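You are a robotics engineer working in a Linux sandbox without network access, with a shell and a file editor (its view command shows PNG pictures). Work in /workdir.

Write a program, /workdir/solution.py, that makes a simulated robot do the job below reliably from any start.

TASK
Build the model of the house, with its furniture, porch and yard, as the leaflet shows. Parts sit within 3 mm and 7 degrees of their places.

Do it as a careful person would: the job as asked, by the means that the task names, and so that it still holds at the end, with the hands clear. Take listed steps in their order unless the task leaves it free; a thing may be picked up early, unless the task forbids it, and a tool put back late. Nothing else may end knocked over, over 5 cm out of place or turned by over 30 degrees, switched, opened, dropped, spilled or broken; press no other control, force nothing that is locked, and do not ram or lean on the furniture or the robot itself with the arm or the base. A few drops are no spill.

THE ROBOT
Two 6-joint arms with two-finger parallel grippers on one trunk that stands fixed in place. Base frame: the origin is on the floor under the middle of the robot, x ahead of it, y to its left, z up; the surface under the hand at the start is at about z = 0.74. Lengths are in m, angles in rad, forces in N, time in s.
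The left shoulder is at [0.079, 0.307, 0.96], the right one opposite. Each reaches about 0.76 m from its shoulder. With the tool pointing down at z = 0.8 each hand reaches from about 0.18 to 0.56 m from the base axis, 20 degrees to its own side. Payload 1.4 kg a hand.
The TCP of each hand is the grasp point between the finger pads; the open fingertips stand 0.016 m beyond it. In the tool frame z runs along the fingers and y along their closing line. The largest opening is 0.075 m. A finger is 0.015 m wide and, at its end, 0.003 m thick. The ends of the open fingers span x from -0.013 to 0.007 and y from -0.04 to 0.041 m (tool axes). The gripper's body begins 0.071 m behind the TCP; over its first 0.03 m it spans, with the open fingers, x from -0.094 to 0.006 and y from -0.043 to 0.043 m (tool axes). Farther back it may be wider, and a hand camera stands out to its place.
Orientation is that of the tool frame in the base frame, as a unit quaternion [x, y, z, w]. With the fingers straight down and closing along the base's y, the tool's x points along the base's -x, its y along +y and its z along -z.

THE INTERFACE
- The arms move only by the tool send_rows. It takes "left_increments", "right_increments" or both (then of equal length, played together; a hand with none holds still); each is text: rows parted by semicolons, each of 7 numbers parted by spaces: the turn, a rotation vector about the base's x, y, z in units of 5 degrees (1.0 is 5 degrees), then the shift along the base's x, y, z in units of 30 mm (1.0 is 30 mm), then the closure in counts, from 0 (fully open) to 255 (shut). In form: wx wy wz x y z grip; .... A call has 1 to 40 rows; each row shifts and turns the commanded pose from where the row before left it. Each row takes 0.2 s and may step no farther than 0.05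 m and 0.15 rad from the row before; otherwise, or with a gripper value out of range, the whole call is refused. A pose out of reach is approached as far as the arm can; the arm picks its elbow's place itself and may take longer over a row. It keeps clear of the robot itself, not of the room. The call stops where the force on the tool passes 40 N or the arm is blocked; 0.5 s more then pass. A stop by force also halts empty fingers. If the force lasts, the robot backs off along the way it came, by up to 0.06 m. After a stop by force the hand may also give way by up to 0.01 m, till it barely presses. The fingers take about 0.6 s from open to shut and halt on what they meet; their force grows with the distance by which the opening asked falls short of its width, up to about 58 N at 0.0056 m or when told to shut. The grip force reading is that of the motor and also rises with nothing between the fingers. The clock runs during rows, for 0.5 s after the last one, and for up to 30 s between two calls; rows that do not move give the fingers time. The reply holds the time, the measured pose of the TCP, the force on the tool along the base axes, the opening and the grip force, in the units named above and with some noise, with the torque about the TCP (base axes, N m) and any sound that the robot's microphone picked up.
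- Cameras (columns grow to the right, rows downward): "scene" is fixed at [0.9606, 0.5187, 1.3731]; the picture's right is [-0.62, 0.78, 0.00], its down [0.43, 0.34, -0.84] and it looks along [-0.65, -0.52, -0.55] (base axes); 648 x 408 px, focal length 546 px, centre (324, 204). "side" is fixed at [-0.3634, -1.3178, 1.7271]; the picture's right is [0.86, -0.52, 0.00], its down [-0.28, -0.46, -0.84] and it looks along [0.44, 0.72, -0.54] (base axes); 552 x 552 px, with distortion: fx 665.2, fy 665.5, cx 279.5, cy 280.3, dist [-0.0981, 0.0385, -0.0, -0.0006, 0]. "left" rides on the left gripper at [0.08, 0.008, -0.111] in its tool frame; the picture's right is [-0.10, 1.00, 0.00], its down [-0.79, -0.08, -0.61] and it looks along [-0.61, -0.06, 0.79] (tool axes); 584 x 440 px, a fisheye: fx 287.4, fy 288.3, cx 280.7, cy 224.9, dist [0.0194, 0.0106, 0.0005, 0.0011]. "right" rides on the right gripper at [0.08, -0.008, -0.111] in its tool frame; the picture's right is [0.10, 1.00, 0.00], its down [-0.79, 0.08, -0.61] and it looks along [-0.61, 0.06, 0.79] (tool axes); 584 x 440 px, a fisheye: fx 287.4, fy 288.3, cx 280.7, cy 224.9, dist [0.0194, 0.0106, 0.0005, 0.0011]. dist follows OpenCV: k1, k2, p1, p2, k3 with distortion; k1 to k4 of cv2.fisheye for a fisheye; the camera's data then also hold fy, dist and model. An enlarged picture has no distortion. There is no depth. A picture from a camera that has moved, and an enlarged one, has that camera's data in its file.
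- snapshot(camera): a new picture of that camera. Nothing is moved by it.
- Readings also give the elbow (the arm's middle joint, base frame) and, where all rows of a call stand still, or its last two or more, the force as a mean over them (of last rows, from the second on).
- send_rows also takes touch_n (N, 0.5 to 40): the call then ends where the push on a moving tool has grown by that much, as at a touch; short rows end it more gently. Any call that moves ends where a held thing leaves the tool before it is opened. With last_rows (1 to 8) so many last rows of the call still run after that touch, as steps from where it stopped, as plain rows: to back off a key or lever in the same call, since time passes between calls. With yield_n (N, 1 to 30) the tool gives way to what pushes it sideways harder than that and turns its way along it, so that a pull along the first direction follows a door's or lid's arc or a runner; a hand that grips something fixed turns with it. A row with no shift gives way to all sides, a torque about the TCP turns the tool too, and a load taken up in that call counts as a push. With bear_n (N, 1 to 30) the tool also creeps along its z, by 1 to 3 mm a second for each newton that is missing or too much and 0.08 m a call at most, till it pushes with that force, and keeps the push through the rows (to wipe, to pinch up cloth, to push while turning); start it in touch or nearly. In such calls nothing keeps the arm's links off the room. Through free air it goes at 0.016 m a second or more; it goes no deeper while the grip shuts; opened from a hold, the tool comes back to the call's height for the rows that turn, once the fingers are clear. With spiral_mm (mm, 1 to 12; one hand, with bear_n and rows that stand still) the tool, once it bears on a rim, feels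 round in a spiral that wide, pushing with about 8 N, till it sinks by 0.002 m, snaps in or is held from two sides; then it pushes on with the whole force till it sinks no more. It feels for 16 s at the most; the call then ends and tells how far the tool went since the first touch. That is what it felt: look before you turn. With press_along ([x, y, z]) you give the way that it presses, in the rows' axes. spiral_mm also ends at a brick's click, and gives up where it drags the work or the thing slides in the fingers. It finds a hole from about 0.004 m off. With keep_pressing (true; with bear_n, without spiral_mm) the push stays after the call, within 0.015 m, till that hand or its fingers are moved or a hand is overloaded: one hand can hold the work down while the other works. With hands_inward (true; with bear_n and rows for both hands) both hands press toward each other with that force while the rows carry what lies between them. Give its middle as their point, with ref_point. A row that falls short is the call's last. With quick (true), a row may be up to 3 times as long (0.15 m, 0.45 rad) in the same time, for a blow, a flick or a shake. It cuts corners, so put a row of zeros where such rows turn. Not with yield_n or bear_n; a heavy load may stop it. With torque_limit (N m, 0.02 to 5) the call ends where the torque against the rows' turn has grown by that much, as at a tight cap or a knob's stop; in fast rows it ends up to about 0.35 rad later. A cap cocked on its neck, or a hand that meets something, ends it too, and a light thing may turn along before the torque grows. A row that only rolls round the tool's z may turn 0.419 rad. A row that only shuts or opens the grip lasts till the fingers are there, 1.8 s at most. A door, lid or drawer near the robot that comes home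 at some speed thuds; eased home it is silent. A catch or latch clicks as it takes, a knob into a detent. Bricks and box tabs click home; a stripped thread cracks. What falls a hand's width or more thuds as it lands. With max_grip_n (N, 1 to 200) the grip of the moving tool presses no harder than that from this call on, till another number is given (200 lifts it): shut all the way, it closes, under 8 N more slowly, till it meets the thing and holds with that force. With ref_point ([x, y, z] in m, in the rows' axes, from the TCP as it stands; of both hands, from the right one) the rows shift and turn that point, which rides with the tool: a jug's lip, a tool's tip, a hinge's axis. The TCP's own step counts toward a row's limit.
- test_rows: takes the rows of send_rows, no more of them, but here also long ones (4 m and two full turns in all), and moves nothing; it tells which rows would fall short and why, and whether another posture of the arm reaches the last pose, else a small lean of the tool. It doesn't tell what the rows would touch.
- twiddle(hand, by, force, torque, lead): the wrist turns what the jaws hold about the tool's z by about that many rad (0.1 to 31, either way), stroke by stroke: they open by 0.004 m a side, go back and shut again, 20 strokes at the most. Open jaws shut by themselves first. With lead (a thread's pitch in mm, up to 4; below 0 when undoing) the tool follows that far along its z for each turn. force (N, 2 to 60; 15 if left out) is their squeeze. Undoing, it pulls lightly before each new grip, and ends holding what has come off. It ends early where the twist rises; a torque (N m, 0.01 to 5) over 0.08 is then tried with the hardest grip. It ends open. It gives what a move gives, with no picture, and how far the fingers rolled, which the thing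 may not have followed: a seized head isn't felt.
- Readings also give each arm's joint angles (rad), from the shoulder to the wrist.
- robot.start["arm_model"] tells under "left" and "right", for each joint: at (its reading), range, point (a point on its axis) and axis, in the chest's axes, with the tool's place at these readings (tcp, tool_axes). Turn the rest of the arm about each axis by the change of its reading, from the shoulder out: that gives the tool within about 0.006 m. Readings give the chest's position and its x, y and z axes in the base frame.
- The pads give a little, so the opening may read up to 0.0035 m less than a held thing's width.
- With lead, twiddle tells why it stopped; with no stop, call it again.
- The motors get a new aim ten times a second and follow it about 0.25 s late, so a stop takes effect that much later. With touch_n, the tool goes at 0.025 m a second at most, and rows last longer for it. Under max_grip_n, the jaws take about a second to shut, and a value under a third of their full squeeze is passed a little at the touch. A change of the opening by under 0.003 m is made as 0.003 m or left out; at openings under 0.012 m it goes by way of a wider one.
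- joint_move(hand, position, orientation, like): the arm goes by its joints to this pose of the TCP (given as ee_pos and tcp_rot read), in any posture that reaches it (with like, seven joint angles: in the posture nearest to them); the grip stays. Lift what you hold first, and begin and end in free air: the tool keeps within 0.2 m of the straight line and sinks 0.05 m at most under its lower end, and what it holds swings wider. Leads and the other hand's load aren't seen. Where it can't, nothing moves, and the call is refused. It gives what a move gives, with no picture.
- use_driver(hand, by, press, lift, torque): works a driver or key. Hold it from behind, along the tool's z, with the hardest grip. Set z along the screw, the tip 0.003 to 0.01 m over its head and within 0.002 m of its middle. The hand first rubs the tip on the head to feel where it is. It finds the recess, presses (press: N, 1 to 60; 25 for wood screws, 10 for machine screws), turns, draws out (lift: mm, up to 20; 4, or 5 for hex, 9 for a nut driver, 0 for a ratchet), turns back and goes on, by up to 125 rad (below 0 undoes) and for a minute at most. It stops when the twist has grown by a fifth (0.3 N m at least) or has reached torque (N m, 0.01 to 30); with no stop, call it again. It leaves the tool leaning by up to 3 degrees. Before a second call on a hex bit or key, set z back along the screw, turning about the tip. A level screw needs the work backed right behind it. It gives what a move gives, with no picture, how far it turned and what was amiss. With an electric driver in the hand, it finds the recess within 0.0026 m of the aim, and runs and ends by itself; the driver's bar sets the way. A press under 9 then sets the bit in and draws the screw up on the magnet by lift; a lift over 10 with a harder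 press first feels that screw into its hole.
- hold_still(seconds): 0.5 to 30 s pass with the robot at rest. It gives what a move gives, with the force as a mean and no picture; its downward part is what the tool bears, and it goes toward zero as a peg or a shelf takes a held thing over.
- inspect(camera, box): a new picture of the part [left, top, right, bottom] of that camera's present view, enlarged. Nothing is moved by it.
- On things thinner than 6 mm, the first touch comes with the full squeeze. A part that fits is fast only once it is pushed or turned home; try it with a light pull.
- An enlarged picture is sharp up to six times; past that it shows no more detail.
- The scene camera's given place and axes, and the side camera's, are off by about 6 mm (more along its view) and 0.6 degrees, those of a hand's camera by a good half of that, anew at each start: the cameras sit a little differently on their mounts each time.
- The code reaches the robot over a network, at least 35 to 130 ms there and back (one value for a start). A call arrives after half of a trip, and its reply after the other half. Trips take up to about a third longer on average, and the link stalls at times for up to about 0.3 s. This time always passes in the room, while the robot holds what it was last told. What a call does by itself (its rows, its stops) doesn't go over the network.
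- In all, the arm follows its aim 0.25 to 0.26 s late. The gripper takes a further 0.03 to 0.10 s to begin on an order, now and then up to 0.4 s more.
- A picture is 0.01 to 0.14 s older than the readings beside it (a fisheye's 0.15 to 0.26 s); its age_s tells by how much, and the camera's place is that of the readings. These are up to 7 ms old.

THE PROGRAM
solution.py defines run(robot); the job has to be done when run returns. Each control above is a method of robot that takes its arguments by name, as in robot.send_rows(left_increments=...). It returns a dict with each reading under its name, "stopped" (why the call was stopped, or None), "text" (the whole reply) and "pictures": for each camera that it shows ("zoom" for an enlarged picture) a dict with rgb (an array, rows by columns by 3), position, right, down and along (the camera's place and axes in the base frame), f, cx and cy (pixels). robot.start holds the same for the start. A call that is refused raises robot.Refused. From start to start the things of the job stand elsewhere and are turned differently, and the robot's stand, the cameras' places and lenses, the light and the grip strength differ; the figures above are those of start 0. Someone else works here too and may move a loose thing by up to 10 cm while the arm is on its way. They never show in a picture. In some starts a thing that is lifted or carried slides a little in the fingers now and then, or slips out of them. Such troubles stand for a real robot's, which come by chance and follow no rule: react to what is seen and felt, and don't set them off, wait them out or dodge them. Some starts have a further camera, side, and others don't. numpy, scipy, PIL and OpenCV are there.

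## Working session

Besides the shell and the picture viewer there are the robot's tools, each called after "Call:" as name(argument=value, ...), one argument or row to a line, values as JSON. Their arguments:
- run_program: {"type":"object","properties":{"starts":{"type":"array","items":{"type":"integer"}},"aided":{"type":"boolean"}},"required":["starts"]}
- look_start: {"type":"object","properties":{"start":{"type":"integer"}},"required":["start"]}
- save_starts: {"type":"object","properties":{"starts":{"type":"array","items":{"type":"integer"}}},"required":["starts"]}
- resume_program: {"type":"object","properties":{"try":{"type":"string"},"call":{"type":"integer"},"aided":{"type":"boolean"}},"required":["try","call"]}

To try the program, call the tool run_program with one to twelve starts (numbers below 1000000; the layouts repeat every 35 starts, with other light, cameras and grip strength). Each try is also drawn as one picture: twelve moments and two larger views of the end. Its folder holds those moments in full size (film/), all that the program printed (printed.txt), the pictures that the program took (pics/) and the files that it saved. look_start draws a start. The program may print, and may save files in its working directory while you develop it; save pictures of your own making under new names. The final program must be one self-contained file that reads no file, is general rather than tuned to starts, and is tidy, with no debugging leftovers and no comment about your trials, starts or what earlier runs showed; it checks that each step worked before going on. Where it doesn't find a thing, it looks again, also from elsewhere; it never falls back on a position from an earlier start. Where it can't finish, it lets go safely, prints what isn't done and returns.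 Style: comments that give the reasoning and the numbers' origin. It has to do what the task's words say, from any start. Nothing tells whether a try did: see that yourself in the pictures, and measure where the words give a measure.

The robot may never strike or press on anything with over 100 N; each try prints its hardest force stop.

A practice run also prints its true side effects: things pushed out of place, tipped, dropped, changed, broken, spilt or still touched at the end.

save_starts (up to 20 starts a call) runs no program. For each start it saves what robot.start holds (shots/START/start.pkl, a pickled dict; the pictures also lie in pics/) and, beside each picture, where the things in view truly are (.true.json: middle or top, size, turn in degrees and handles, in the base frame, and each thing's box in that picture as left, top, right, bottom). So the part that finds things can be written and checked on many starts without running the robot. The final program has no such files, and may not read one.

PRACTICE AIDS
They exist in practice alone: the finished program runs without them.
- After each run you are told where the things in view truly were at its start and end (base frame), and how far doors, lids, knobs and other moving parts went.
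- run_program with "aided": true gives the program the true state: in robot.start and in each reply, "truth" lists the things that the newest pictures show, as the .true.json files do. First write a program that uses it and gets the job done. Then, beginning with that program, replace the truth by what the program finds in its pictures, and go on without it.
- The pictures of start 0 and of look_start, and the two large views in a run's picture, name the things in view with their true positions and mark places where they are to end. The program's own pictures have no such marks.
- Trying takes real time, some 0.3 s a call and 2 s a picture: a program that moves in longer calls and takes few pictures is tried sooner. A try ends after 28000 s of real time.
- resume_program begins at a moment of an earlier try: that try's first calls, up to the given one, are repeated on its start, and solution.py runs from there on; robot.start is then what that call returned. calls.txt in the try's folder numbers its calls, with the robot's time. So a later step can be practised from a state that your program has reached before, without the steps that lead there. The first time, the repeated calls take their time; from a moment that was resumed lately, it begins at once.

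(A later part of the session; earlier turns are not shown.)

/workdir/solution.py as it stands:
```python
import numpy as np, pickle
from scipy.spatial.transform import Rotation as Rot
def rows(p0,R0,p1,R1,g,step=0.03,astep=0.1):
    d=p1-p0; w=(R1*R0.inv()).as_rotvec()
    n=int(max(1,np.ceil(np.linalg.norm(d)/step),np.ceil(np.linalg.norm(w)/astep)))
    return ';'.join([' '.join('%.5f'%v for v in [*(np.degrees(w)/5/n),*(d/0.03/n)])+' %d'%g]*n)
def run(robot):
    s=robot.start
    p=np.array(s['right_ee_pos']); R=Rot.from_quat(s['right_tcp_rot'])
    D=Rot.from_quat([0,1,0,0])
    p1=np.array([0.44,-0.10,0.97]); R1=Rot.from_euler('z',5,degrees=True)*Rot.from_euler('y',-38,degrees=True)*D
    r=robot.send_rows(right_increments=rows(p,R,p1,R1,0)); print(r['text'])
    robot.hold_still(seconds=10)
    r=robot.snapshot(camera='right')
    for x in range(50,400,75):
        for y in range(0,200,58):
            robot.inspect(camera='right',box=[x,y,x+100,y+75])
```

```bash
mkdir -p /workdir/dev && cd /workdir/dev && cat > kin.py <<'EOF'
import numpy as np, cv2
from scipy.spatial.transform import Rotation as Rot
MM=1e-3
def rot(axis,deg): return Rot.from_euler(axis,deg,degrees=True).as_matrix()
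def pose(R=None,p=(0,0,0)):
    T=np.eye(4); T[:3,3]=p
    if R is not None: T[:3,:3]=R
    return T
def inv(T): return pose(T[:3,:3].T,-T[:3,:3].T@T[:3,3])
def rotvec(R): return Rot.from_matrix(R[:3,:3]).as_rotvec()
def expm(w): return cv2.Rodrigues(np.asarray(w,float))[0]
def apply(T,P): return np.asarray(P)@T[:3,:3].T+T[:3,3]
DOWN=np.diag([-1.,1,-1])
SIDE={'left':1,'right':-1}
LO=np.array([-2.583,-1.535,0.035,-1.535,0.035,-2.059]);HI=np.array([3.019,2.059,3.054,1.535,3.106,2.059])
def fk(h,q,frames=False):
    s=SIDE[h]
    T0=pose(expm([0,0,-s*q[0]]),(0.06,0.3*s,0.96))
    T1=T0@pose(expm([0,q[1],0]),(0.02,0,0))
    T2=T1@pose(expm([0,q[2]-np.pi/2,0]),(0,0,0.264))
    T3=T2@pose(expm([0,q[3]-np.pi/2,0]),(0.245,0,0.06))
    T4=T3@pose(expm([s*(q[4]-np.pi/2),0,0]),(0,0,-0.074))
    T5=T4@pose(expm([0,0,s*q[5]]))
    T=T5@pose(DOWN,(-0.044,0,-0.1663))
    return (T,[T0,T1,T2,T3,T4,T5]) if frames else T
def ik(h,T):
    s=SIDE[h]
    W=apply(T,[-0.044,0,-0.1663])-[0.06,0.3*s,0.96]
    az=np.arctan2(W[1],W[0])
    M=expm([0,0,-az])@T[:3,:3]@DOWN
    pitch=np.arctan2(M[0,2],M[2,2]); side=-np.arcsin(M[1,2]); roll=np.arctan2(M[1,0],M[1,1])
    r=np.hypot(W[0],W[1])-0.02+0.074*np.sin(pitch); z=W[2]+0.074*np.cos(pitch)
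    a,b=0.264,np.hypot(0.245,0.06); d=np.hypot(r,z)
    c=(d*d-a*a-b*b)/(2*a*b)
    if abs(c)>1: return None
    bend=np.arccos(c)
    q1=np.arctan2(r,z)-np.arctan2(b*np.sin(bend),a+b*c)
    q2=bend+np.arctan2(0.06,0.245)
    return np.array([-s*az,q1,q2,pitch+np.pi-q1-q2,s*side+np.pi/2,s*roll])
def rd(r,h): return pose(Rot.from_quat(r[h+'_tcp_rot']).as_matrix(),r[h+'_ee_pos'])
def jq(r,h): return np.delete(r[h+'_joint angles'],2)
def rows(T0,T1,g,step=0.03,astep=0.1):
    d=T1[:3,3]-T0[:3,3]; w=rotvec(T1[:3,:3]@T0[:3,:3].T)
    n=int(max(1,np.ceil(np.linalg.norm(d)/step),np.ceil(np.linalg.norm(w)/astep)))
    return ';'.join([' '.join('%.5f'%v for v in [*(np.degrees(w)/5/n),*(d/0.03/n)])+' %d'%g]*n)
import pickle
class X:
    """experiment helper"""
    def __init__(s,robot):
        s.r=robot; s.last=robot.start; s.cmd={h:rd(robot.start,h) for h in SIDE}; s.g={h:0 for h in SIDE}; s.log=[]
    def go(s,h,T,g=None,step=0.03,tag='',**k):
        if g is not None: s.g[h]=g
        r=s.r.send_rows(**{h+'_increments':rows(s.cmd[h],T,s.g[h],step)},**k); s.cmd[h]=T.copy(); s.note(r,h,tag); return r
    def note(s,r,h,tag=''):
        s.last=r; s.log.append(dict(kind='move',h=h,cmd=s.cmd[h].copy(),tag=tag,r={k:v for k,v in r.items() if k!='pictures'}))
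        E=rd(r,h); print(tag,h,'t',r['t'],'err mm',((E[:3,3]-s.cmd[h][:3,3])*1e3).round(1),'deg',np.degrees(rotvec(E[:3,:3]@s.cmd[h][:3,:3].T)).round(2),'F',r[h+'_ft_force'],'op',r[h+'_opening'],r[h+'_grip_force'],r['stopped'])
    def still(s,h,t,tag='still'):
        r=s.r.hold_still(seconds=t); s.note(r,h,tag); return r
    def pic(s,c,box=None,tag=''):
        r=s.r.snapshot(camera=c) if box is None else s.r.inspect(camera=c,box=[int(v) for v in box])
        p=list(r['pictures'].values())[0]
        s.log.append(dict(kind='pic',cam=c,box=box,p=p,tag=tag,r={k:v for k,v in s.last.items() if k!='pictures'},truth=r.get('truth'))); return p
    def save(s): pickle.dump(s.log,open('log.pkl','wb'))
def down(p,yaw=0,pitch=0,roll=0):
    return pose(rot('z',yaw)@rot('y',-pitch)@rot('x',roll)@DOWN,p)
EOF
python3 - <<'EOF'
from kin import *
np.set_printoptions(precision=4,suppress=True)
for s in [0,5]:
  st=pickle.load(open(f'../shots/{s}/start.pkl','rb'))
  for h in SIDE:
    q=jq(st,h); print(fk(h,q)[:3,3]-st[h+'_ee_pos'], ik(h,rd(st,h))-q)
for h in SIDE:
    q=np.array([.3,.4,1.2,.8,1.9,.7]); print(ik(h,fk(h,q))-q)
EOF
cat > e1.py <<'EOF'
def run(robot):
    import os,time
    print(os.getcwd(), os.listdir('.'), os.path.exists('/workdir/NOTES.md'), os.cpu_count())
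    x=X(robot); h='right'; t0=time.time()
    x.go(h,down((0.35,-0.05,0.93),30)); x.still(h,1);x.still(h,2);x.still(h,4)
    x.pic(h)
    T=x.cmd[h].copy()
    for ax in (0,1,2):
        for d in [0.5]*5+[-0.5]*7+[2,-2]:
            T[ax,3]+=d*MM; x.go(h,T,tag='ax%d %.1f'%(ax,d))
    print(time.time()-t0); t0=time.time()
    for p,yaw,pit,rl in [((0.35,-0.05,0.93),0,-10,0),((0.35,-0.05,0.88),0,0,0),((0.35,-0.05,0.88),60,0,0),((0.35,-0.05,0.88),110,0,0),((0.35,-0.05,0.88),-50,0,0),((0.35,-0.05,0.88),30,30,0),((0.33,-0.05,0.88),30,0,25),((0.33,-0.05,0.88),30,0,-25),((0.33,-0.05,1.0),30,0,0),((0.42,-0.08,0.88),30,0,0),((0.26,-0.1,0.88),30,0,0),((0.35,-0.05,0.88),0,0,0)]:
        x.go(h,down(p,yaw,pit,rl)); x.still(h,1); x.pic(h)
    print(time.time()-t0); t0=time.time()
    x.go(h,down((0.37,-0.05,0.93),0,-15)); x.still(h,3); x.pic(h)
    for u in (120,220,320):
        for v in (0,75,150):
            x.pic(h,(u,v,u+120,v+90))
    print(time.time()-t0); t0=time.time()
    x.save()
EOF
cat kin.py e1.py > ../solution.py
```

```text
[0.     0.0002 0.0001] [ 0.0002  0.0004 -0.0001  0.0005 -0.0008  0.0002]
[ 0.0001 -0.0002  0.0001] [ 0.0006 -0.0001  0.0004 -0.0004 -0.0003 -0.0004]
[ 0.0001 -0.0001  0.0001] [-0.0002  0.0015 -0.0011  0.0015  0.0014  0.0028]
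[0.0004 0.0004 0.0003] [-0.0024 -0.002   0.0032 -0.0015 -0.0013 -0.0014]
[-0.  0. -0.  0.  0. -0.]
[-0.  0. -0.  0.  0. -0.]
```

Call:
run_program(
  starts=[1],
)

```text
start 1: the program ran to its end; ended at 96 s after 95 calls; force stops 0; side effects: none; picture: runs/006_start1/film.png
truly, at the start (base frame, m): model lawn base middle [0.345, -0.05, 0.76], turned -90.0 degrees; brick doorway wall middle [0.245, 0.2, 0.788], turned -90.0 degrees; long brick wall middle [0.335, 0.2, 0.788], turned -90.0 degrees; short brick wall middle [0.44, 0.135, 0.788], turned 0.0 degrees; short brick wall middle [0.44, 0.225, 0.788], turned 0.0 degrees; long blue wall middle [0.2, 0.2, 0.788], turned -90.0 degrees; long blue wall middle [0.29, 0.2, 0.788], turned -90.0 degrees; short blue wall middle [0.44, 0.18, 0.788], turned 0.0 degrees; short blue wall middle [0.44, 0.27, 0.788], turned 0.0 degrees; tiny dining table middle [0.239, 0.363, 0.764], turned -140.0 degrees; tiny sofa middle [0.326, 0.317, 0.764], turned -44.0 degrees; tiny bed middle [0.409, 0.365, 0.764], turned 16.0 degrees; porch column middle [0.47, -0.44, 0.785], turned -90.0 degrees; porch column middle [0.26, -0.44, 0.785], turned -90.0 degrees; porch roof middle [0.511, 0.358, 0.761], turned -127.0 degrees; model tree middle [0.369, -0.461, 0.782], turned -140.0 degrees
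truly, at the end (base frame, m): model lawn base middle [0.345, -0.05, 0.76], turned -90.0 degrees; brick doorway wall middle [0.245, 0.2, 0.788], turned -90.0 degrees; long brick wall middle [0.335, 0.2, 0.788], turned -90.0 degrees; short brick wall middle [0.44, 0.135, 0.788], turned 0.0 degrees; short brick wall middle [0.44, 0.225, 0.788], turned 0.0 degrees; long blue wall middle [0.2, 0.2, 0.788], turned -90.0 degrees; long blue wall middle [0.29, 0.2, 0.788], turned -90.0 degrees; short blue wall middle [0.44, 0.18, 0.788], turned 0.0 degrees; short blue wall middle [0.44, 0.27, 0.788], turned 0.0 degrees; tiny dining table middle [0.239, 0.363, 0.764], turned -140.0 degrees; tiny sofa middle [0.326, 0.317, 0.764], turned -44.0 degrees; tiny bed middle [0.409, 0.365, 0.764], turned 16.0 degrees; porch column middle [0.47, -0.44, 0.785], turned -90.0 degrees; porch column middle [0.26, -0.44, 0.785], turned -90.0 degrees; porch roof middle [0.511, 0.358, 0.761], turned -127.0 degrees; model tree middle [0.369, -0.461, 0.782], turned -140.0 degrees
ight t 47.2 err mm [-0.4 -0.1 -0.6] deg [-0.11  0.57  0.  ] F [6.4, 3.8, 0.7] op 0.075 0.0 None
still right t 48.7 err mm [-1.4 -0.4 -1.5] deg [-0.11  0.92 -0.11] F [0.9, 0.4, 0.1] op 0.075 0.0 None
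 right t 51.5 err mm [ 1.4  0.  -1.8] deg [-0.16  0.04 -0.41] F [1.1, 1.7, 0.6] op 0.075 0.0 None
still right t 53.1 err mm [ 1.1 -0.2 -1.9] deg [-0.21  0.14 -0.41] F [2.3, 0.7, 0.0] op 0.075 0.1 None
 right t 55.5 err mm [ 0.8 -0.8 -2. ] deg [-0.44  0.17 -0.21] F [2.1, 3.1, 0.6] op 0.075 0.2 None
still right t 57.0 err mm [ 0.5 -1.1 -2.2] deg [-0.47  0.33 -0.3 ] F [1.4, 0.9, -1.3] op 0.075 0.1 None
 right t 63.2 err mm [-1.1  1.1 -2.1] deg [-0.32  0.4   0.71] F [5.8, 3.7, 0.0] op 0.075 0.1 None
still right t 64.8 err mm [-1.  -0.2 -2.8] deg [-0.33  0.66  0.46] F [1.8, 0.8, 0.8] op 0.075 0.1 None
 right t 68.4 err mm [ 0.6 -2.3 -1.9] deg [-0.61  0.24 -0.28] F [2.2, 1.8, 0.1] op 0.075 0.1 None
still right t 69.9 err mm [ 0.4 -2.1 -2.1] deg [-0.52  0.23 -0.12] F [0.9, 0.5, -0.3] op 0.075 0.0 None
 right t 71.9 err mm [-1.5  1.6  1.2] deg [-0.32 -0.55  0.42] F [-5.8, -3.3, -0.1] op 0.075 0.1 None
still right t 73.5 err mm [0.1 1.1 1.6] deg [-0.23 -0.47  0.2 ] F [-2.4, -0.2, 0.1] op 0.075 0.1 None
 right t 75.9 err mm [-0.4  0.5  2. ] deg [ 0.41 -0.11  0.07] F [1.3, 1.2, -0.8] op 0.075 0.0 None
still right t 77.4 err mm [-0.2  0.4  1.6] deg [ 0.25 -0.04  0.07] F [-1.0, -2.2, 0.9] op 0.075 0.0 None
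 right t 79.0 err mm [  4.1   4.7 -15.8] deg [-1.41 -2.28  0.16] F [-0.2, -0.6, -2.4] op 0.075 0.0 None
still right t 80.6 err mm [  4.2   4.8 -15.8] deg [-1.41 -2.28  0.16] F [-1.1, 0.3, -0.7] op 0.075 0.1 None
 right t 82.4 err mm [-2.4 -0.4 -9.8] deg [-2.48 -1.38  0.16] F [-4.0, -2.4, 0.0] op 0.075 0.0 None
still right t 83.9 err mm [-2.6 -0.4 -9.6] deg [-2.48 -1.38  0.16] F [-0.9, -1.8, -0.1] op 0.075 0.0 None
 right t 85.7 err mm [  0.4  -1.7 -11.6] deg [-2.57 -1.04  0.16] F [3.3, 1.8, -0.1] op 0.075 0.1 None
still right t 87.3 err mm [  0.1  -2.1 -11.6] deg [-2.71 -0.96  0.27] F [1.2, 0.1, 0.0] op 0.075 0.1 None
 right t 89.1 err mm [ -1.5  -0.8 -10.6] deg [-2.06 -0.46  0.46] F [-6.5, -4.9, -1.1] op 0.075 0.0 None
still right t 90.6 err mm [ -0.8  -0.4 -10.2] deg [-2.18 -0.69  0.46] F [-1.3, -1.8, -0.1] op 0.075 0.1 None
27.53658676147461
 right t 91.8 err mm [  4.8   6.8 -25.3] deg [-0.38 -6.4   0.63] F [-8.0, -4.3, -2.3] op 0.075 0.0 None
still right t 95.4 err mm [  5.4   7.5 -25.2] deg [-0.25 -6.62  0.73] F [-3.1, -1.3, -1.3] op 0.075 0.1 None
7.891141891479492
```

```bash
cd /workdir; d=$(ls -d runs/* | tail -1); ls $d; cat $d/printed.txt | cut -c1-150
```

```text
calls.txt
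film
film.png
log.pkl
pics
printed.txt
solution.py
/workdir/runs/006_start1 ['.link', 'solution.py', 'printed.txt', 'pics'] True 2
 right t 2.4 err mm [-0.7 -0.6  0.4] deg [ 0.09 -0.33 -0.34] F [-5.5, -5.8, -1.6] op 0.075 0.0 None
still right t 3.9 err mm [-0.5  0.2  0.5] deg [ 0.2  -0.3  -0.09] F [-1.0, -2.5, -0.5] op 0.075 0.0 None
still right t 6.5 err mm [-0.5  0.3  0.5] deg [ 0.2  -0.3  -0.09] F [-1.3, -2.0, -0.4] op 0.075 0.1 None
still right t 11.0 err mm [-0.5  0.4  0.5] deg [ 0.2  -0.3   0.02] F [-1.3, -1.3, -0.1] op 0.075 0.1 None
ax0 0.5 right t 11.8 err mm [-0.2  1.   0.9] deg [ 0.2  -0.3   0.02] F [-1.2, -1.2, -0.6] op 0.075 0.0 None
ax0 0.5 right t 12.6 err mm [-0.2  0.6  1.3] deg [ 0.2  -0.3   0.13] F [-2.6, -1.8, -0.4] op 0.075 0.0 None
ax0 0.5 right t 13.3 err mm [-0.4  0.3  0.9] deg [ 0.2  -0.3   0.13] F [-1.3, -0.5, -0.2] op 0.075 0.0 None
ax0 0.5 right t 14.1 err mm [-1.   0.3  1. ] deg [ 0.2  -0.3   0.13] F [-2.2, -0.5, -0.3] op 0.075 0.0 None
ax0 0.5 right t 14.8 err mm [-0.5  0.2  0.5] deg [ 0.17 -0.19  0.13] F [-1.7, -1.8, -0.4] op 0.075 0.1 None
ax0 -0.5 right t 15.6 err mm [-0.1  0.5  0.6] deg [ 0.2  -0.3   0.13] F [-0.1, 0.3, -1.2] op 0.075 0.1 None
ax0 -0.5 right t 16.4 err mm [0.4 0.4 0.5] deg [ 0.2  -0.3   0.13] F [0.1, 0.6, 0.4] op 0.075 0.0 None
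ax0 -0.5 right t 17.1 err mm [0.3 1.4 0.6] deg [ 0.2  -0.3   0.27] F [1.0, 0.9, 1.0] op 0.075 0.1 None
ax0 -0.5 right t 17.9 err mm [0.9 1.  0.4] deg [ 0.17 -0.19  0.16] F [0.7, -0.3, 0.3] op 0.075 0.1 None
ax0 -0.5 right t 18.6 err mm [ 0.2  0.4 -0.5] deg [-0.11 -0.03  0.16] F [1.6, 1.1, -0.4] op 0.075 0.0 None
ax0 -0.5 right t 19.4 err mm [ 0.6  0.3 -0.6] deg [-0.14  0.08  0.16] F [0.4, 0.4, -0.3] op 0.075 0.0 None
ax0 -0.5 right t 20.1 err mm [ 1.1  0.2 -0.6] deg [-0.14  0.08  0.16] F [0.6, 1.2, 0.7] op 0.075 0.0 None
ax0 2.0 right t 20.9 err mm [-0.9  0.5 -0.7] deg [-0.03  0.11  0.13] F [-0.8, -0.8, 0.8] op 0.075 0.1 None
ax0 -2.0 right t 21.6 err mm [ 0.2 -0.4 -1.6] deg [-0.28  0.16  0.13] F [1.2, 0.8, -0.2] op 0.075 0.0 None
ax1 0.5 right t 22.4 err mm [-0.3 -0.9 -1.8] deg [-0.31  0.27  0.16] F [-1.0, -0.2, -0.4] op 0.075 0.1 None
ax1 0.5 right t 23.2 err mm [-0.6 -0.5 -1.7] deg [-0.31  0.27  0.13] F [-2.3, -2.7, -0.8] op 0.075 0.0 None
ax1 0.5 right t 23.9 err mm [-0.1 -0.9 -1.3] deg [-0.28  0.16  0.13] F [-1.3, -0.1, 0.1] op 0.075 0.1 None
ax1 0.5 right t 24.7 err mm [ 0.  -1.3 -1.3] deg [-0.28  0.16  0.13] F [-1.2, -0.7, -0.7] op 0.075 0.1 None
ax1 0.5 right t 25.4 err mm [ 0.1 -0.9 -0.4] deg [-0.14  0.08  0.13] F [-0.4, -1.4, -0.9] op 0.075 0.0 None
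ax1 -0.5 right t 26.2 err mm [ 0.4 -0.7 -0.4] deg [-0.14  0.08  0.13] F [-0.6, -0.7, -0.3] op 0.075 0.0 None
ax1 -0.5 right t 26.9 err mm [ 0.4 -0.2 -0.4] deg [-0.14  0.08  0.13] F [-0.9, -0.7, -0.1] op 0.075 0.2 None
ax1 -0.5 right t 27.7 err mm [ 0.4  0.3 -0.4] deg [-0.14  0.08  0.13] F [-1.1, -0.9, -0.7] op 0.075 0.1 None
ax1 -0.5 right t 28.4 err mm [-0.1  0.3 -1.1] deg [-0.14  0.08  0.02] F [1.1, 2.0, 1.6] op 0.075 0.1 None
ax1 -0.5 right t 29.2 err mm [-0.1  0.7 -1.1] deg [-0.14  0.08  0.02] F [-0.2, 0.7, 0.4] op 0.075 0.0 None
ax1 -0.5 right t 29.9 err mm [-0.1  0.1 -2.4] deg [-0.31  0.27  0.02] F [3.2, 2.5, 1.6] op 0.075 0.1 None
ax1 -0.5 right t 30.7 err mm [-0.4  0.3 -2.6] deg [-0.48  0.46  0.02] F [1.9, 0.7, 1.0] op 0.075 0.2 None
ax1 2.0 right t 31.5 err mm [-0.4 -1.2 -2.2] deg [-0.34  0.38  0.02] F [-0.2, 0.5, 0.8] op 0.075 0.1 None
ax1 -2.0 right t 32.2 err mm [ 0.1  0.2 -2. ] deg [-0.34  0.38  0.02] F [0.5, 0.6, -0.4] op 0.075 0.0 None
ax2 0.5 right t 33.0 err mm [ 0.1  0.2 -2.6] deg [-0.34  0.38  0.02] F [0.5, 0.5, -0.1] op 0.075 0.1 None
ax2 0.5 right t 33.7 err mm [ 0.1  0.2 -3.1] deg [-0.34  0.38  0.02] F [0.1, 0.0, 0.6] op 0.075 0.1 None
ax2 0.5 right t 34.5 err mm [-0.5  0.1 -3.2] deg [-0.34  0.38  0.02] F [-2.7, -1.4, -0.6] op 0.075 0.0 None
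ax2 0.5 right t 35.2 err mm [-0.4  0.3 -3.6] deg [-0.31  0.27  0.02] F [0.2, 0.6, 0.5] op 0.075 0.0 None
ax2 0.5 right t 36.0 err mm [-0.4  0.3 -4.1] deg [-0.31  0.27  0.02] F [1.0, 0.9, -0.5] op 0.075 0.0 None
ax2 -0.5 right t 36.8 err mm [-0.3  0.3 -3.6] deg [-0.31  0.27  0.02] F [0.6, 1.3, -0.1] op 0.075 0.1 None
ax2 -0.5 right t 37.5 err mm [-0.3  0.3 -3. ] deg [-0.31  0.27  0.02] F [-0.3, 0.4, 0.2] op 0.075 0.0 None
ax2 -0.5 right t 38.2 err mm [-0.3  0.3 -2.5] deg [-0.31  0.27  0.02] F [1.1, 0.4, -0.4] op 0.075 0.1 None
ax2 -0.5 right t 39.0 err mm [ 1.2  0.6 -1.3] deg [-0.14  0.08  0.02] F [2.0, 1.3, 1.1] op 0.075 0.1 None
ax2 -0.5 right t 39.8 err mm [ 0.7  0.6 -1.3] deg [-0.14  0.08  0.02] F [1.8, 0.8, 0.6] op 0.075 0.1 None
ax2 -0.5 right t 40.5 err mm [ 0.4  0.5 -0.6] deg [-0.28  0.16  0.02] F [0.9, 1.6, 1.3] op 0.075 0.2 None
ax2 -0.5 right t 41.3 err mm [-0.2 -0.7 -1.9] deg [-0.45  0.35 -0.09] F [5.2, 4.4, 0.6] op 0.075 0.0 None
ax2 2.0 right t 42.0 err mm [-0.9 -0.3 -3.3] deg [-0.51  0.58  0.02] F [-4.8, -3.2, -1.5] op 0.075 0.2 None
ax2 -2.0 right t 42.8 err mm [-0.2  0.4 -1.3] deg [-0.31  0.27  0.02] F [3.4, 3.2, 1.2] op 0.075 0.0 None
17.26926040649414
 right t 44.6 err mm [1.5 2.7 0.1] deg [ 0.5  -0.82  0.42] F [-6.8, -5.6, -3.3] op 0.075 0.1 None
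still right t 46.2 err mm [2.5 2.5 0. ] deg [ 0.49 -0.94  0.3 ] F [-2.4, -0.9, 0.3] op 0.075 0.0 None
 right t 47.2 err mm [-0.4 -0.1 -0.6] deg [-0.11  0.57  0.  ] F [6.4, 3.8, 0.7] op 0.075 0.0 None
still right t 48.7 err mm [-1.4 -0.4 -1.5] deg [-0.11  0.92 -0.11] F [0.9, 0.4, 0.1] op 0.075 0.0 None
 right t 51.5 err mm [ 1.4  0.  -1.8] deg [-0.16  0.04 -0.41] F [1.1, 1.7, 0.6] op 0.075 0.0 None
still right t 53.1 err mm [ 1.1 -0.2 -1.9] deg [-0.21  0.14 -0.41] F [2.3, 0.7, 0.0] op 0.075 0.1 None
 right t 55.5 err mm [ 0.8 -0.8 -2. ] deg [-0.44  0.17 -0.21] F [2.1, 3.1, 0.6] op 0.075 0.2 None
still right t 57.0 err mm [ 0.5 -1.1 -2.2] deg [-0.47  0.33 -0.3 ] F [1.4, 0.9, -1.3] op 0.075 0.1 None
 right t 63.2 err mm [-1.1  1.1 -2.1] deg [-0.32  0.4   0.71] F [5.8, 3.7, 0.0] op 0.075 0.1 None
still right t 64.8 err mm [-1.  -0.2 -2.8] deg [-0.33  0.66  0.46] F [1.8, 0.8, 0.8] op 0.075 0.1 None
 right t 68.4 err mm [ 0.6 -2.3 -1.9] deg [-0.61  0.24 -0.28] F [2.2, 1.8, 0.1] op 0.075 0.1 None
still right t 69.9 err mm [ 0.4 -2.1 -2.1] deg [-0.52  0.23 -0.12] F [0.9, 0.5, -0.3] op 0.075 0.0 None
 right t 71.9 err mm [-1.5  1.6  1.2] deg [-0.32 -0.55  0.42] F [-5.8, -3.3, -0.1] op 0.075 0.1 None
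still right t 73.5 err mm [0.1 1.1 1.6] deg [-0.23 -0.47  0.2 ] F [-2.4, -0.2, 0.1] op 0.075 0.1 None
 right t 75.9 err mm [-0.4  0.5  2. ] deg [ 0.41 -0.11  0.07] F [1.3, 1.2, -0.8] op 0.075 0.0 None
still right t 77.4 err mm [-0.2  0.4  1.6] deg [ 0.25 -0.04  0.07] F [-1.0, -2.2, 0.9] op 0.075 0.0 None
 right t 79.0 err mm [  4.1   4.7 -15.8] deg [-1.41 -2.28  0.16] F [-0.2, -0.6, -2.4] op 0.075 0.0 None
still right t 80.6 err mm [  4.2   4.8 -15.8] deg [-1.41 -2.28  0.16] F [-1.1, 0.3, -0.7] op 0.075 0.1 None
 right t 82.4 err mm [-2.4 -0.4 -9.8] deg [-2.48 -1.38  0.16] F [-4.0, -2.4, 0.0] op 0.075 0.0 None
still right t 83.9 err mm [-2.6 -0.4 -9.6] deg [-2.48 -1.38  0.16] F [-0.9, -1.8, -0.1] op 0.075 0.0 None
 right t 85.7 err mm [  0.4  -1.7 -11.6] deg [-2.57 -1.04  0.16] F [3.3, 1.8, -0.1] op 0.075 0.1 None
still right t 87.3 err mm [  0.1  -2.1 -11.6] deg [-2.71 -0.96  0.27] F [1.2, 0.1, 0.0] op 0.075 0.1 None
 right t 89.1 err mm [ -1.5  -0.8 -10.6] deg [-2.06 -0.46  0.46] F [-6.5, -4.9, -1.1] op 0.075 0.0 None
still right t 90.6 err mm [ -0.8  -0.4 -10.2] deg [-2.18 -0.69  0.46] F [-1.3, -1.8, -0.1] op 0.075 0.1 None
27.53658676147461
 right t 91.8 err mm [  4.8   6.8 -25.3] deg [-0.38 -6.4   0.63] F [-8.0, -4.3, -2.3] op 0.075 0.0 None
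still right t 95.4 err mm [  5.4   7.5 -25.2] deg [-0.25 -6.62  0.73] F [-3.1, -1.3, -1.3] op 0.075 0.1 None
7.891141891479492
```

```bash
cd /workdir/dev; python3 - <<'EOF'
from kin import *
np.set_printoptions(precision=3,suppress=True,linewidth=150)
L=pickle.load(open('../runs/006_start1/log.pkl','rb'))
for e in [e for e in L if e['kind']=='move'][-10:]: print(ik('right',e['cmd']),jq(e['r'],'right'))
print([e for e in L if e['kind']=='move'][-10]['r']['text'])
P=[e['p'] for e in L if e['kind']=='pic']
im=np.vstack([np.hstack([P[i]['rgb'] for i in r]) for r in [(1,2,4),(6,7,13)]])
cv2.imwrite('../v/a.png',im[...,::-1])
EOF
```

```text
[0.723 0.586 0.983 1.572 1.571 0.2  ] [0.744 0.585 1.045 1.497 1.616 0.216]
[0.723 0.586 0.983 1.572 1.571 0.2  ] [0.744 0.586 1.045 1.497 1.618 0.218]
[0.546 0.827 1.057 1.258 1.571 0.023] [0.565 0.822 1.105 1.216 1.62  0.04 ]
[0.546 0.827 1.057 1.258 1.571 0.023] [0.565 0.82  1.105 1.216 1.62  0.04 ]
[0.75  0.274 1.918 0.949 1.571 0.227] [0.77  0.304 1.93  0.925 1.616 0.244]
[0.75  0.274 1.918 0.949 1.571 0.227] [0.77  0.305 1.93  0.927 1.616 0.243]
[0.643 0.61  1.425 1.106 1.571 0.643] [0.658 0.628 1.436 1.093 1.606 0.649]
[0.643 0.61  1.425 1.106 1.571 0.643] [0.658 0.628 1.435 1.091 1.606 0.649]
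[0.564 0.951 0.708 1.705 1.432 0.548] [0.593 0.857 0.942 1.471 1.494 0.578]
[0.564 0.951 0.708 1.705 1.432 0.548] [0.595 0.859 0.939 1.471 1.494 0.578]
t: 79.0
left_ee_pos: [0.2975, 0.4, 0.9691]
left_tcp_rot: [0.001, 1.0, 0.01, -0.006]
left_ft_force: [0.0, 0.2, -0.6]
left_wrist_torque: [0.01, -0.05, -0.01]
left_opening: 0.075
left_grip_force: 0.0
left_joint angles: [-0.328, 0.106, 0.0, 1.758, 1.283, 1.593, -0.332]
left_elbow: [0.1062, 0.316, 1.222]
right_ee_pos: [0.3341, -0.0453, 0.9842]
right_tcp_rot: [-0.26, 0.965, -0.017, 0.016]
right_ft_force: [-0.2, -0.6, -2.4]
right_wrist_torque: [0.06, -0.15, -0.01]
right_opening: 0.075
right_grip_force: 0.0
right_joint angles: [0.744, 0.585, 0.0, 1.045, 1.497, 1.616, 0.216]
right_elbow: [0.1818, -0.1882, 1.18]
right hand out of reach, approached as far as the arm can: row 5 (row 5: joint 4 at its end (1 is at the shoulder); short by 0.011 m and 0.035 rad)
right joints allow a turn about the tool's z of: [1.92, -2.269]
chest position: [-0.0001, 0.0001, 0.96]
chest axes: [[1.0, 0.0, 0.0], [0.0, 1.0, 0.0], [0.0, 0.0, 1.0]]
```

View /workdir/v/a.png

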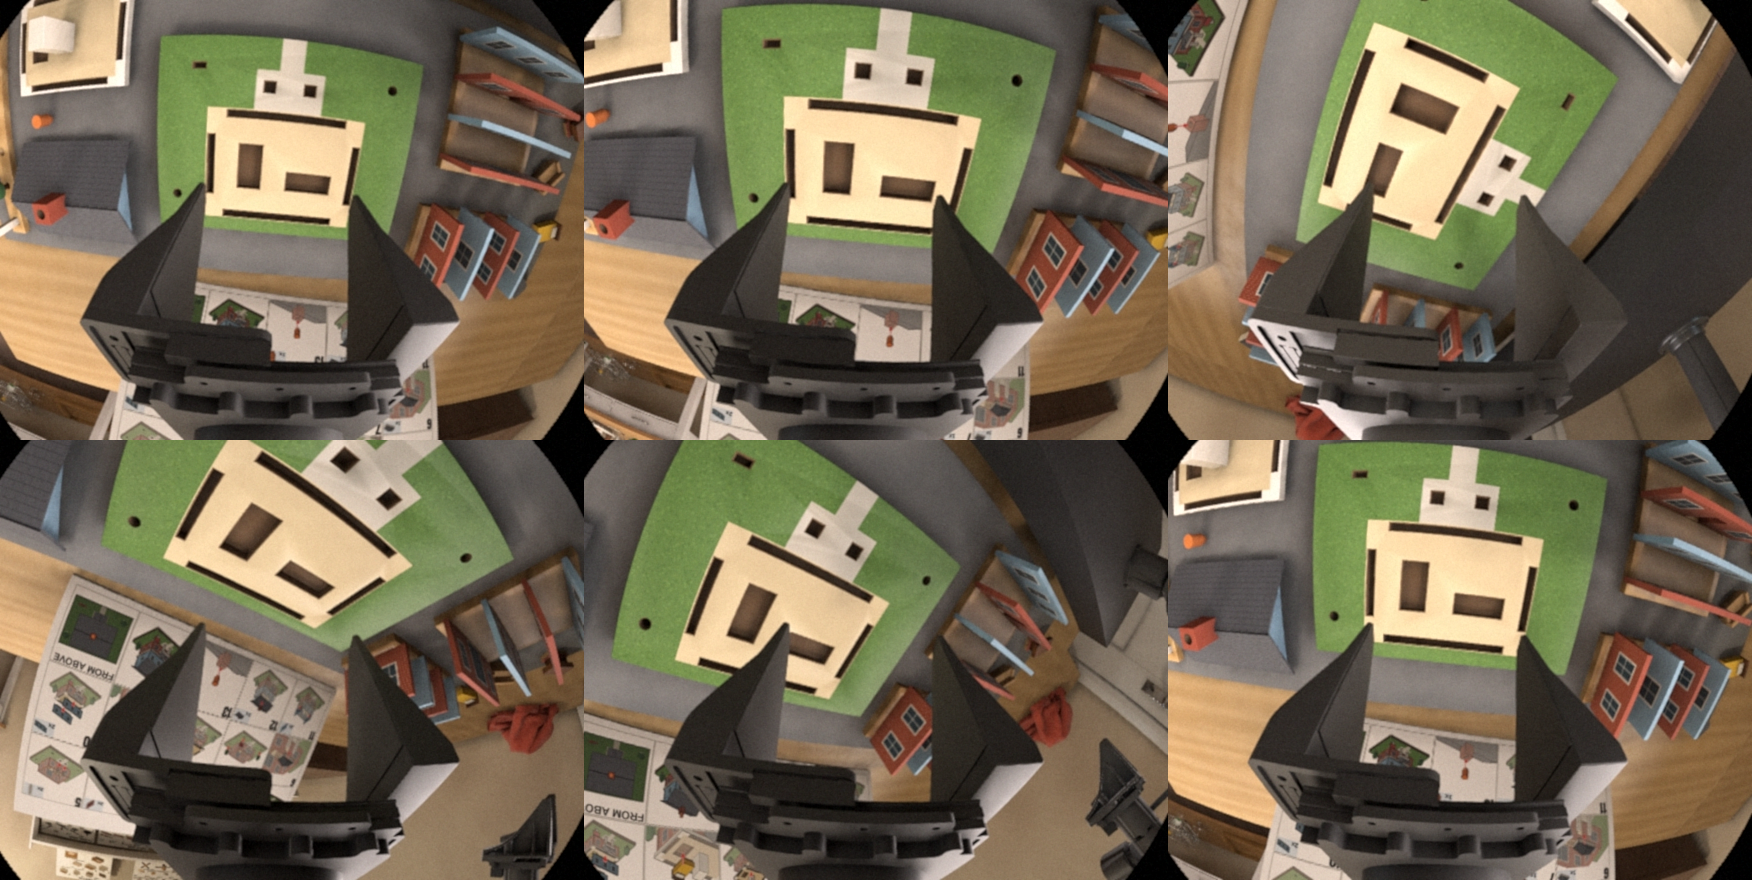

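```bash
cd /workdir/dev; python3 - <<'EOF'
from kin import *
L=pickle.load(open('../runs/006_start1/log.pkl','rb'))
P=[e['p'] for e in L if e['kind']=='pic'][14:]
F=1400;W=1700;H=1500;cx=800;cy=1400
out=np.zeros((H,W,3),np.uint8)
for j in P:
    im=j['rgb']; s=F/j['f']
    M=np.array([[s,0,cx-j['cx']*s],[0,s,cy-j['cy']*s]])
    w=cv2.warpAffine(im,M,(W,H),flags=cv2.INTER_CUBIC); m=cv2.warpAffine(np.ones(im.shape[:2],np.uint8),M,(W,H),flags=0)
    m=cv2.erode(m,np.ones((5,5)))>0
    out[m]=w[m]
cv2.imwrite('../v/mos2.png',out[...,::-1])
g=((out[...,1].astype(int)-out[...,2]>35)&(out[...,1].astype(int)-out[...,0]>12)).astype(np.uint8)
cs,_=cv2.findContours(cv2.morphologyEx(g,cv2.MORPH_OPEN,np.ones((3,3))),cv2.RETR_EXTERNAL,cv2.CHAIN_APPROX_NONE)
c=np.vstack([k for k in cs if cv2.contourArea(k)>5000]); h=cv2.convexHull(c); print(cv2.approxPolyDP(h,10,True).reshape(-1,2))
cv2.imwrite('../v/a.png',cv2.resize(out[...,::-1],None,fx=.6,fy=.6,interpolation=cv2.INTER_AREA))
EOF
```

```text
[[1394 1450]
 [ 111 1318]
 [   0  338]
 [   0    0]
 [ 149    0]
 [1699  218]
 [1699  532]]
```

View /workdir/v/a.png

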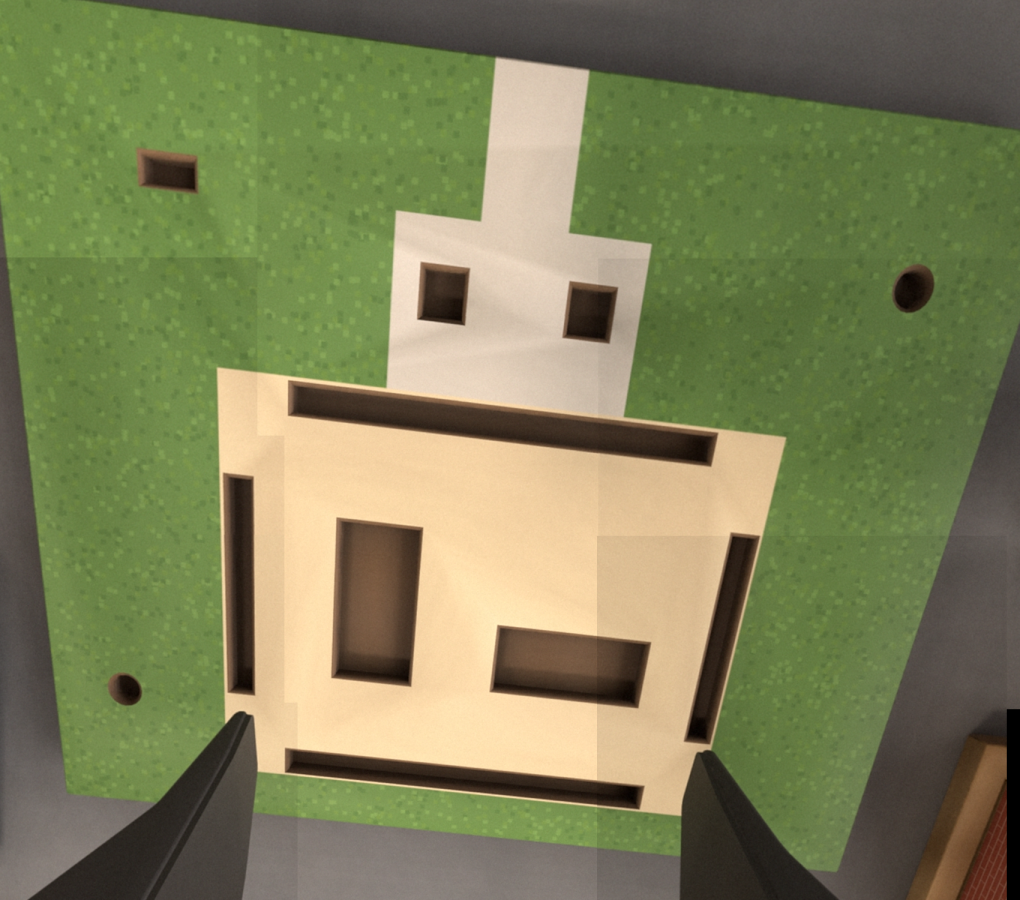

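```bash
cd /workdir/dev; python3 - <<'EOF'
from kin import *
from scipy import ndimage as ni
out=cv2.imread('../v/mos2.png')[...,::-1].astype(float)
G=cv2.GaussianBlur(out[...,1]-out[...,2],(0,0),1.0)
def line(a,b):
    a=np.array(a)/.6;b=np.array(b)/.6; d=(b-a)/np.linalg.norm(b-a); n=np.array([-d[1],d[0]]); pts=[]
    for t in np.linspace(0,1,80):
        p=a+t*(b-a); s=np.arange(-10,10.01,.25); v=ni.map_coordinates(G,(p[None]+s[:,None]*n)[:,::-1].T,order=1); g=np.abs(np.gradient(v))
        if g.max()>2: w=np.maximum(g-g.max()*.4,0); pts.append(p+n*(w@s/w.sum()))
    vx,vy,x,y=cv2.fitLine(np.float32(pts),cv2.DIST_HUBER,0,.01,.01).ravel()
    return np.cross([x,y,1],[x+vx,y+vy,1])
top=line((100,5),(1000,127)); left=line((5,240),(65,780)); right=line((1010,215),(840,860)); bot=line((70,795),(830,869))
C=[np.cross(a,b) for a,b in [(top,left),(top,right),(bot,right),(bot,left)]]; C=np.array([c[:2]/c[2] for c in C]); print(C)
W=np.array([[130,-100],[-130,-100],[-130,100],[130,100]],float)
S=8
H=cv2.getPerspectiveTransform(np.float32(C),np.float32(np.c_[(W[:,0]+140)*S,(110-W[:,1])*S]))
R=cv2.warpPerspective(out,H,(280*S,220*S)).astype(np.uint8)
K=np.array([[1400,0,800],[0,1400,1400],[0,0,1.]])
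ok,rv,tv=cv2.solvePnP(np.c_[W,np.zeros(4)],C,K,None); Rm=expm(rv); print('cam in base',(-Rm.T@tv).ravel(), cv2.projectPoints(np.c_[W,np.zeros(4)],rv,tv,K,None)[0].reshape(-1,2)-C)
cv2.imwrite('../v/base_rect.png',R[...,::-1])
f=cv2.GaussianBlur(R.astype(float),(0,0),1.2)
def prof(ax,fixed,lo,hi):
    if ax=='x': a=f[int((110-fixed)*S)-3:int((110-fixed)*S)+4,int((lo+140)*S):int((hi+140)*S)].mean(0); c=lambda i:(int((lo+140)*S)+i)/S-140
    else: a=f[int((110-hi)*S):int((110-lo)*S),int((fixed+140)*S)-3:int((fixed+140)*S)+4].mean(1); c=lambda i:110-(int((110-hi)*S)+i)/S
    g=np.linalg.norm(np.gradient(a,axis=0),axis=1)
    print(ax,fixed,[ '%.2f(%d)'%(c(i+.5*(g[i-1]-g[i+1])/(g[i-1]-2*g[i]+g[i+1])),g[i]) for i in range(1,len(g)-1) if g[i]>5 and g[i]>g[i-1] and g[i]>=g[i+1]])
for y in (-90,-68,-50,-26,20,42,55,76): prof('x',y,-135,135)
for x in (-105,-72,-25,-18,18,38,72,88,108): prof('y',x,-105,105)
cv2.imwrite('../v/a.png',cv2.resize(R[...,::-1],None,fx=.375,fy=.375,interpolation=cv2.INTER_AREA))
EOF
```

```text
[[ -41.46018467  -26.35919208]
 [1798.75990435  229.40962791]
 [1395.26072543 1453.27848251]
 [ 111.09670814 1322.01783751]]
cam in base [  3.88417956 -20.10880732 255.44029616] [[ 0.32866118  0.10676659]
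 [ 0.28323251 -0.20188007]
 [-0.51545648 -0.33577253]
 [-0.36935702  0.44658791]]
x -90 ['-119.23(35)', '-11.28(29)', '10.84(32)', '33.11(5)', '66.69(5)', '125.87(51)']
x -68 ['-127.93(34)', '-105.34(16)', '-96.48(17)', '-95.65(5)', '-89.49(6)', '-32.35(26)', '32.14(28)', '40.09(5)', '81.59(21)', '93.86(11)', '95.51(6)', '126.75(7)', '128.86(58)']
x -50 ['-130.18(10)', '-124.47(5)', '-32.30(27)', '-25.51(31)', '-24.23(8)', '-13.94(22)', '-13.00(39)', '12.65(39)', '13.59(18)', '23.86(16)', '25.18(40)', '32.22(32)', '74.23(6)', '129.91(13)', '131.31(36)']
x -26 ['-130.13(12)', '-77.38(30)', '-58.65(38)', '55.88(5)', '57.03(10)', '58.43(38)', '77.34(33)', '129.89(15)', '134.58(35)']
x 20 ['-130.09(11)', '-77.32(28)', '-76.54(33)', '-75.13(5)', '-68.74(26)', '-68.04(33)', '-33.32(9)', '19.65(45)', '42.76(7)', '43.43(7)', '44.40(39)', '59.10(7)', '67.93(44)', '74.29(9)', '75.38(7)', '76.44(35)', '77.37(33)', '129.95(15)']
x 42 ['-130.06(11)', '-77.28(26)', '-76.48(35)', '-74.99(6)', '-68.71(24)', '-68.00(34)', '-51.51(38)', '-49.85(5)', '-37.03(5)', '-5.62(19)', '-4.71(39)', '19.66(44)', '42.98(8)', '44.43(37)', '58.90(7)', '67.95(43)', '73.36(5)', '74.56(8)', '75.08(9)', '76.44(36)', '77.42(33)', '129.94(15)']
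x 55 ['-129.97(13)', '-77.25(25)', '-76.46(34)', '-74.59(7)', '-68.75(27)', '-67.99(34)', '-39.22(10)', '58.84(7)', '67.95(41)', '73.26(7)', '74.71(11)', '76.45(36)', '77.42(33)', '129.90(15)']
x 76 ['-129.96(14)', '-92.29(10)', '-72.01(45)', '-58.52(15)', '54.48(6)', '58.50(18)', '67.77(45)', '72.87(14)', '74.85(6)', '81.80(19)', '129.98(12)']
y -105 ['88.62(11)', '-25.46(7)', '-49.08(5)', '-63.41(7)', '-68.13(6)', '-68.88(7)', '-99.93(10)']
y -72 ['100.04(6)', '85.32(26)', '82.16(5)', '59.77(36)', '58.51(7)', '51.34(5)', '-2.54(23)', '-3.49(38)', '-29.22(32)', '-39.91(7)', '-43.45(6)', '-45.05(6)', '-52.66(7)', '-99.81(10)']
y -25 ['99.92(7)', '85.24(33)', '84.45(53)', '82.28(5)', '80.31(5)', '76.02(40)', '50.54(43)', '47.46(6)', '29.82(41)', '-19.71(45)', '-27.16(12)', '-28.25(40)', '-45.83(36)', '-57.65(8)', '-58.37(35)', '-64.48(5)', '-68.34(33)', '-82.52(5)', '-84.09(5)', '-99.85(14)']
y -18 ['99.95(7)', '85.24(34)', '84.47(54)', '80.39(6)', '76.03(41)', '50.54(44)', '47.49(6)', '30.47(10)', '29.85(42)', '-19.71(45)', '-27.18(11)', '-28.23(42)', '-45.82(44)', '-46.58(15)', '-57.00(11)', '-58.36(41)', '-68.35(38)', '-99.82(15)']
y 18 ['100.02(6)', '85.26(32)', '84.49(53)', '80.36(6)', '76.04(41)', '-19.71(48)', '-27.12(13)', '-28.24(45)', '-45.83(64)', '-46.66(9)', '-56.98(14)', '-58.39(44)', '-68.36(39)', '-87.73(5)', '-89.11(5)', '-99.85(19)']
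y 38 ['100.01(6)', '85.24(33)', '84.49(58)', '80.38(6)', '76.08(41)', '51.57(43)', '48.45(6)', '5.62(13)', '4.79(44)', '-19.73(48)', '-27.15(16)', '-28.25(44)', '-29.19(37)', '-45.10(5)', '-63.00(5)', '-74.60(6)', '-99.78(16)']
y 72 ['65.35(56)', '59.78(40)', '58.81(8)', '-2.50(26)', '-3.44(38)', '-29.22(34)', '-54.27(6)', '-83.27(7)', '-99.84(19)', '-103.49(36)']
y 88 ['84.05(14)', '66.96(6)', '-11.83(6)', '-45.42(5)', '-52.55(6)', '-66.70(16)', '-72.37(13)', '-73.99(8)', '-99.79(17)', '-101.80(34)']
y 108 ['99.95(5)', '67.46(21)', '57.81(21)', '57.10(9)', '-50.36(6)', '-53.77(5)', '-54.63(6)', '-64.80(5)', '-65.70(5)', '-66.24(8)', '-99.67(51)']
```

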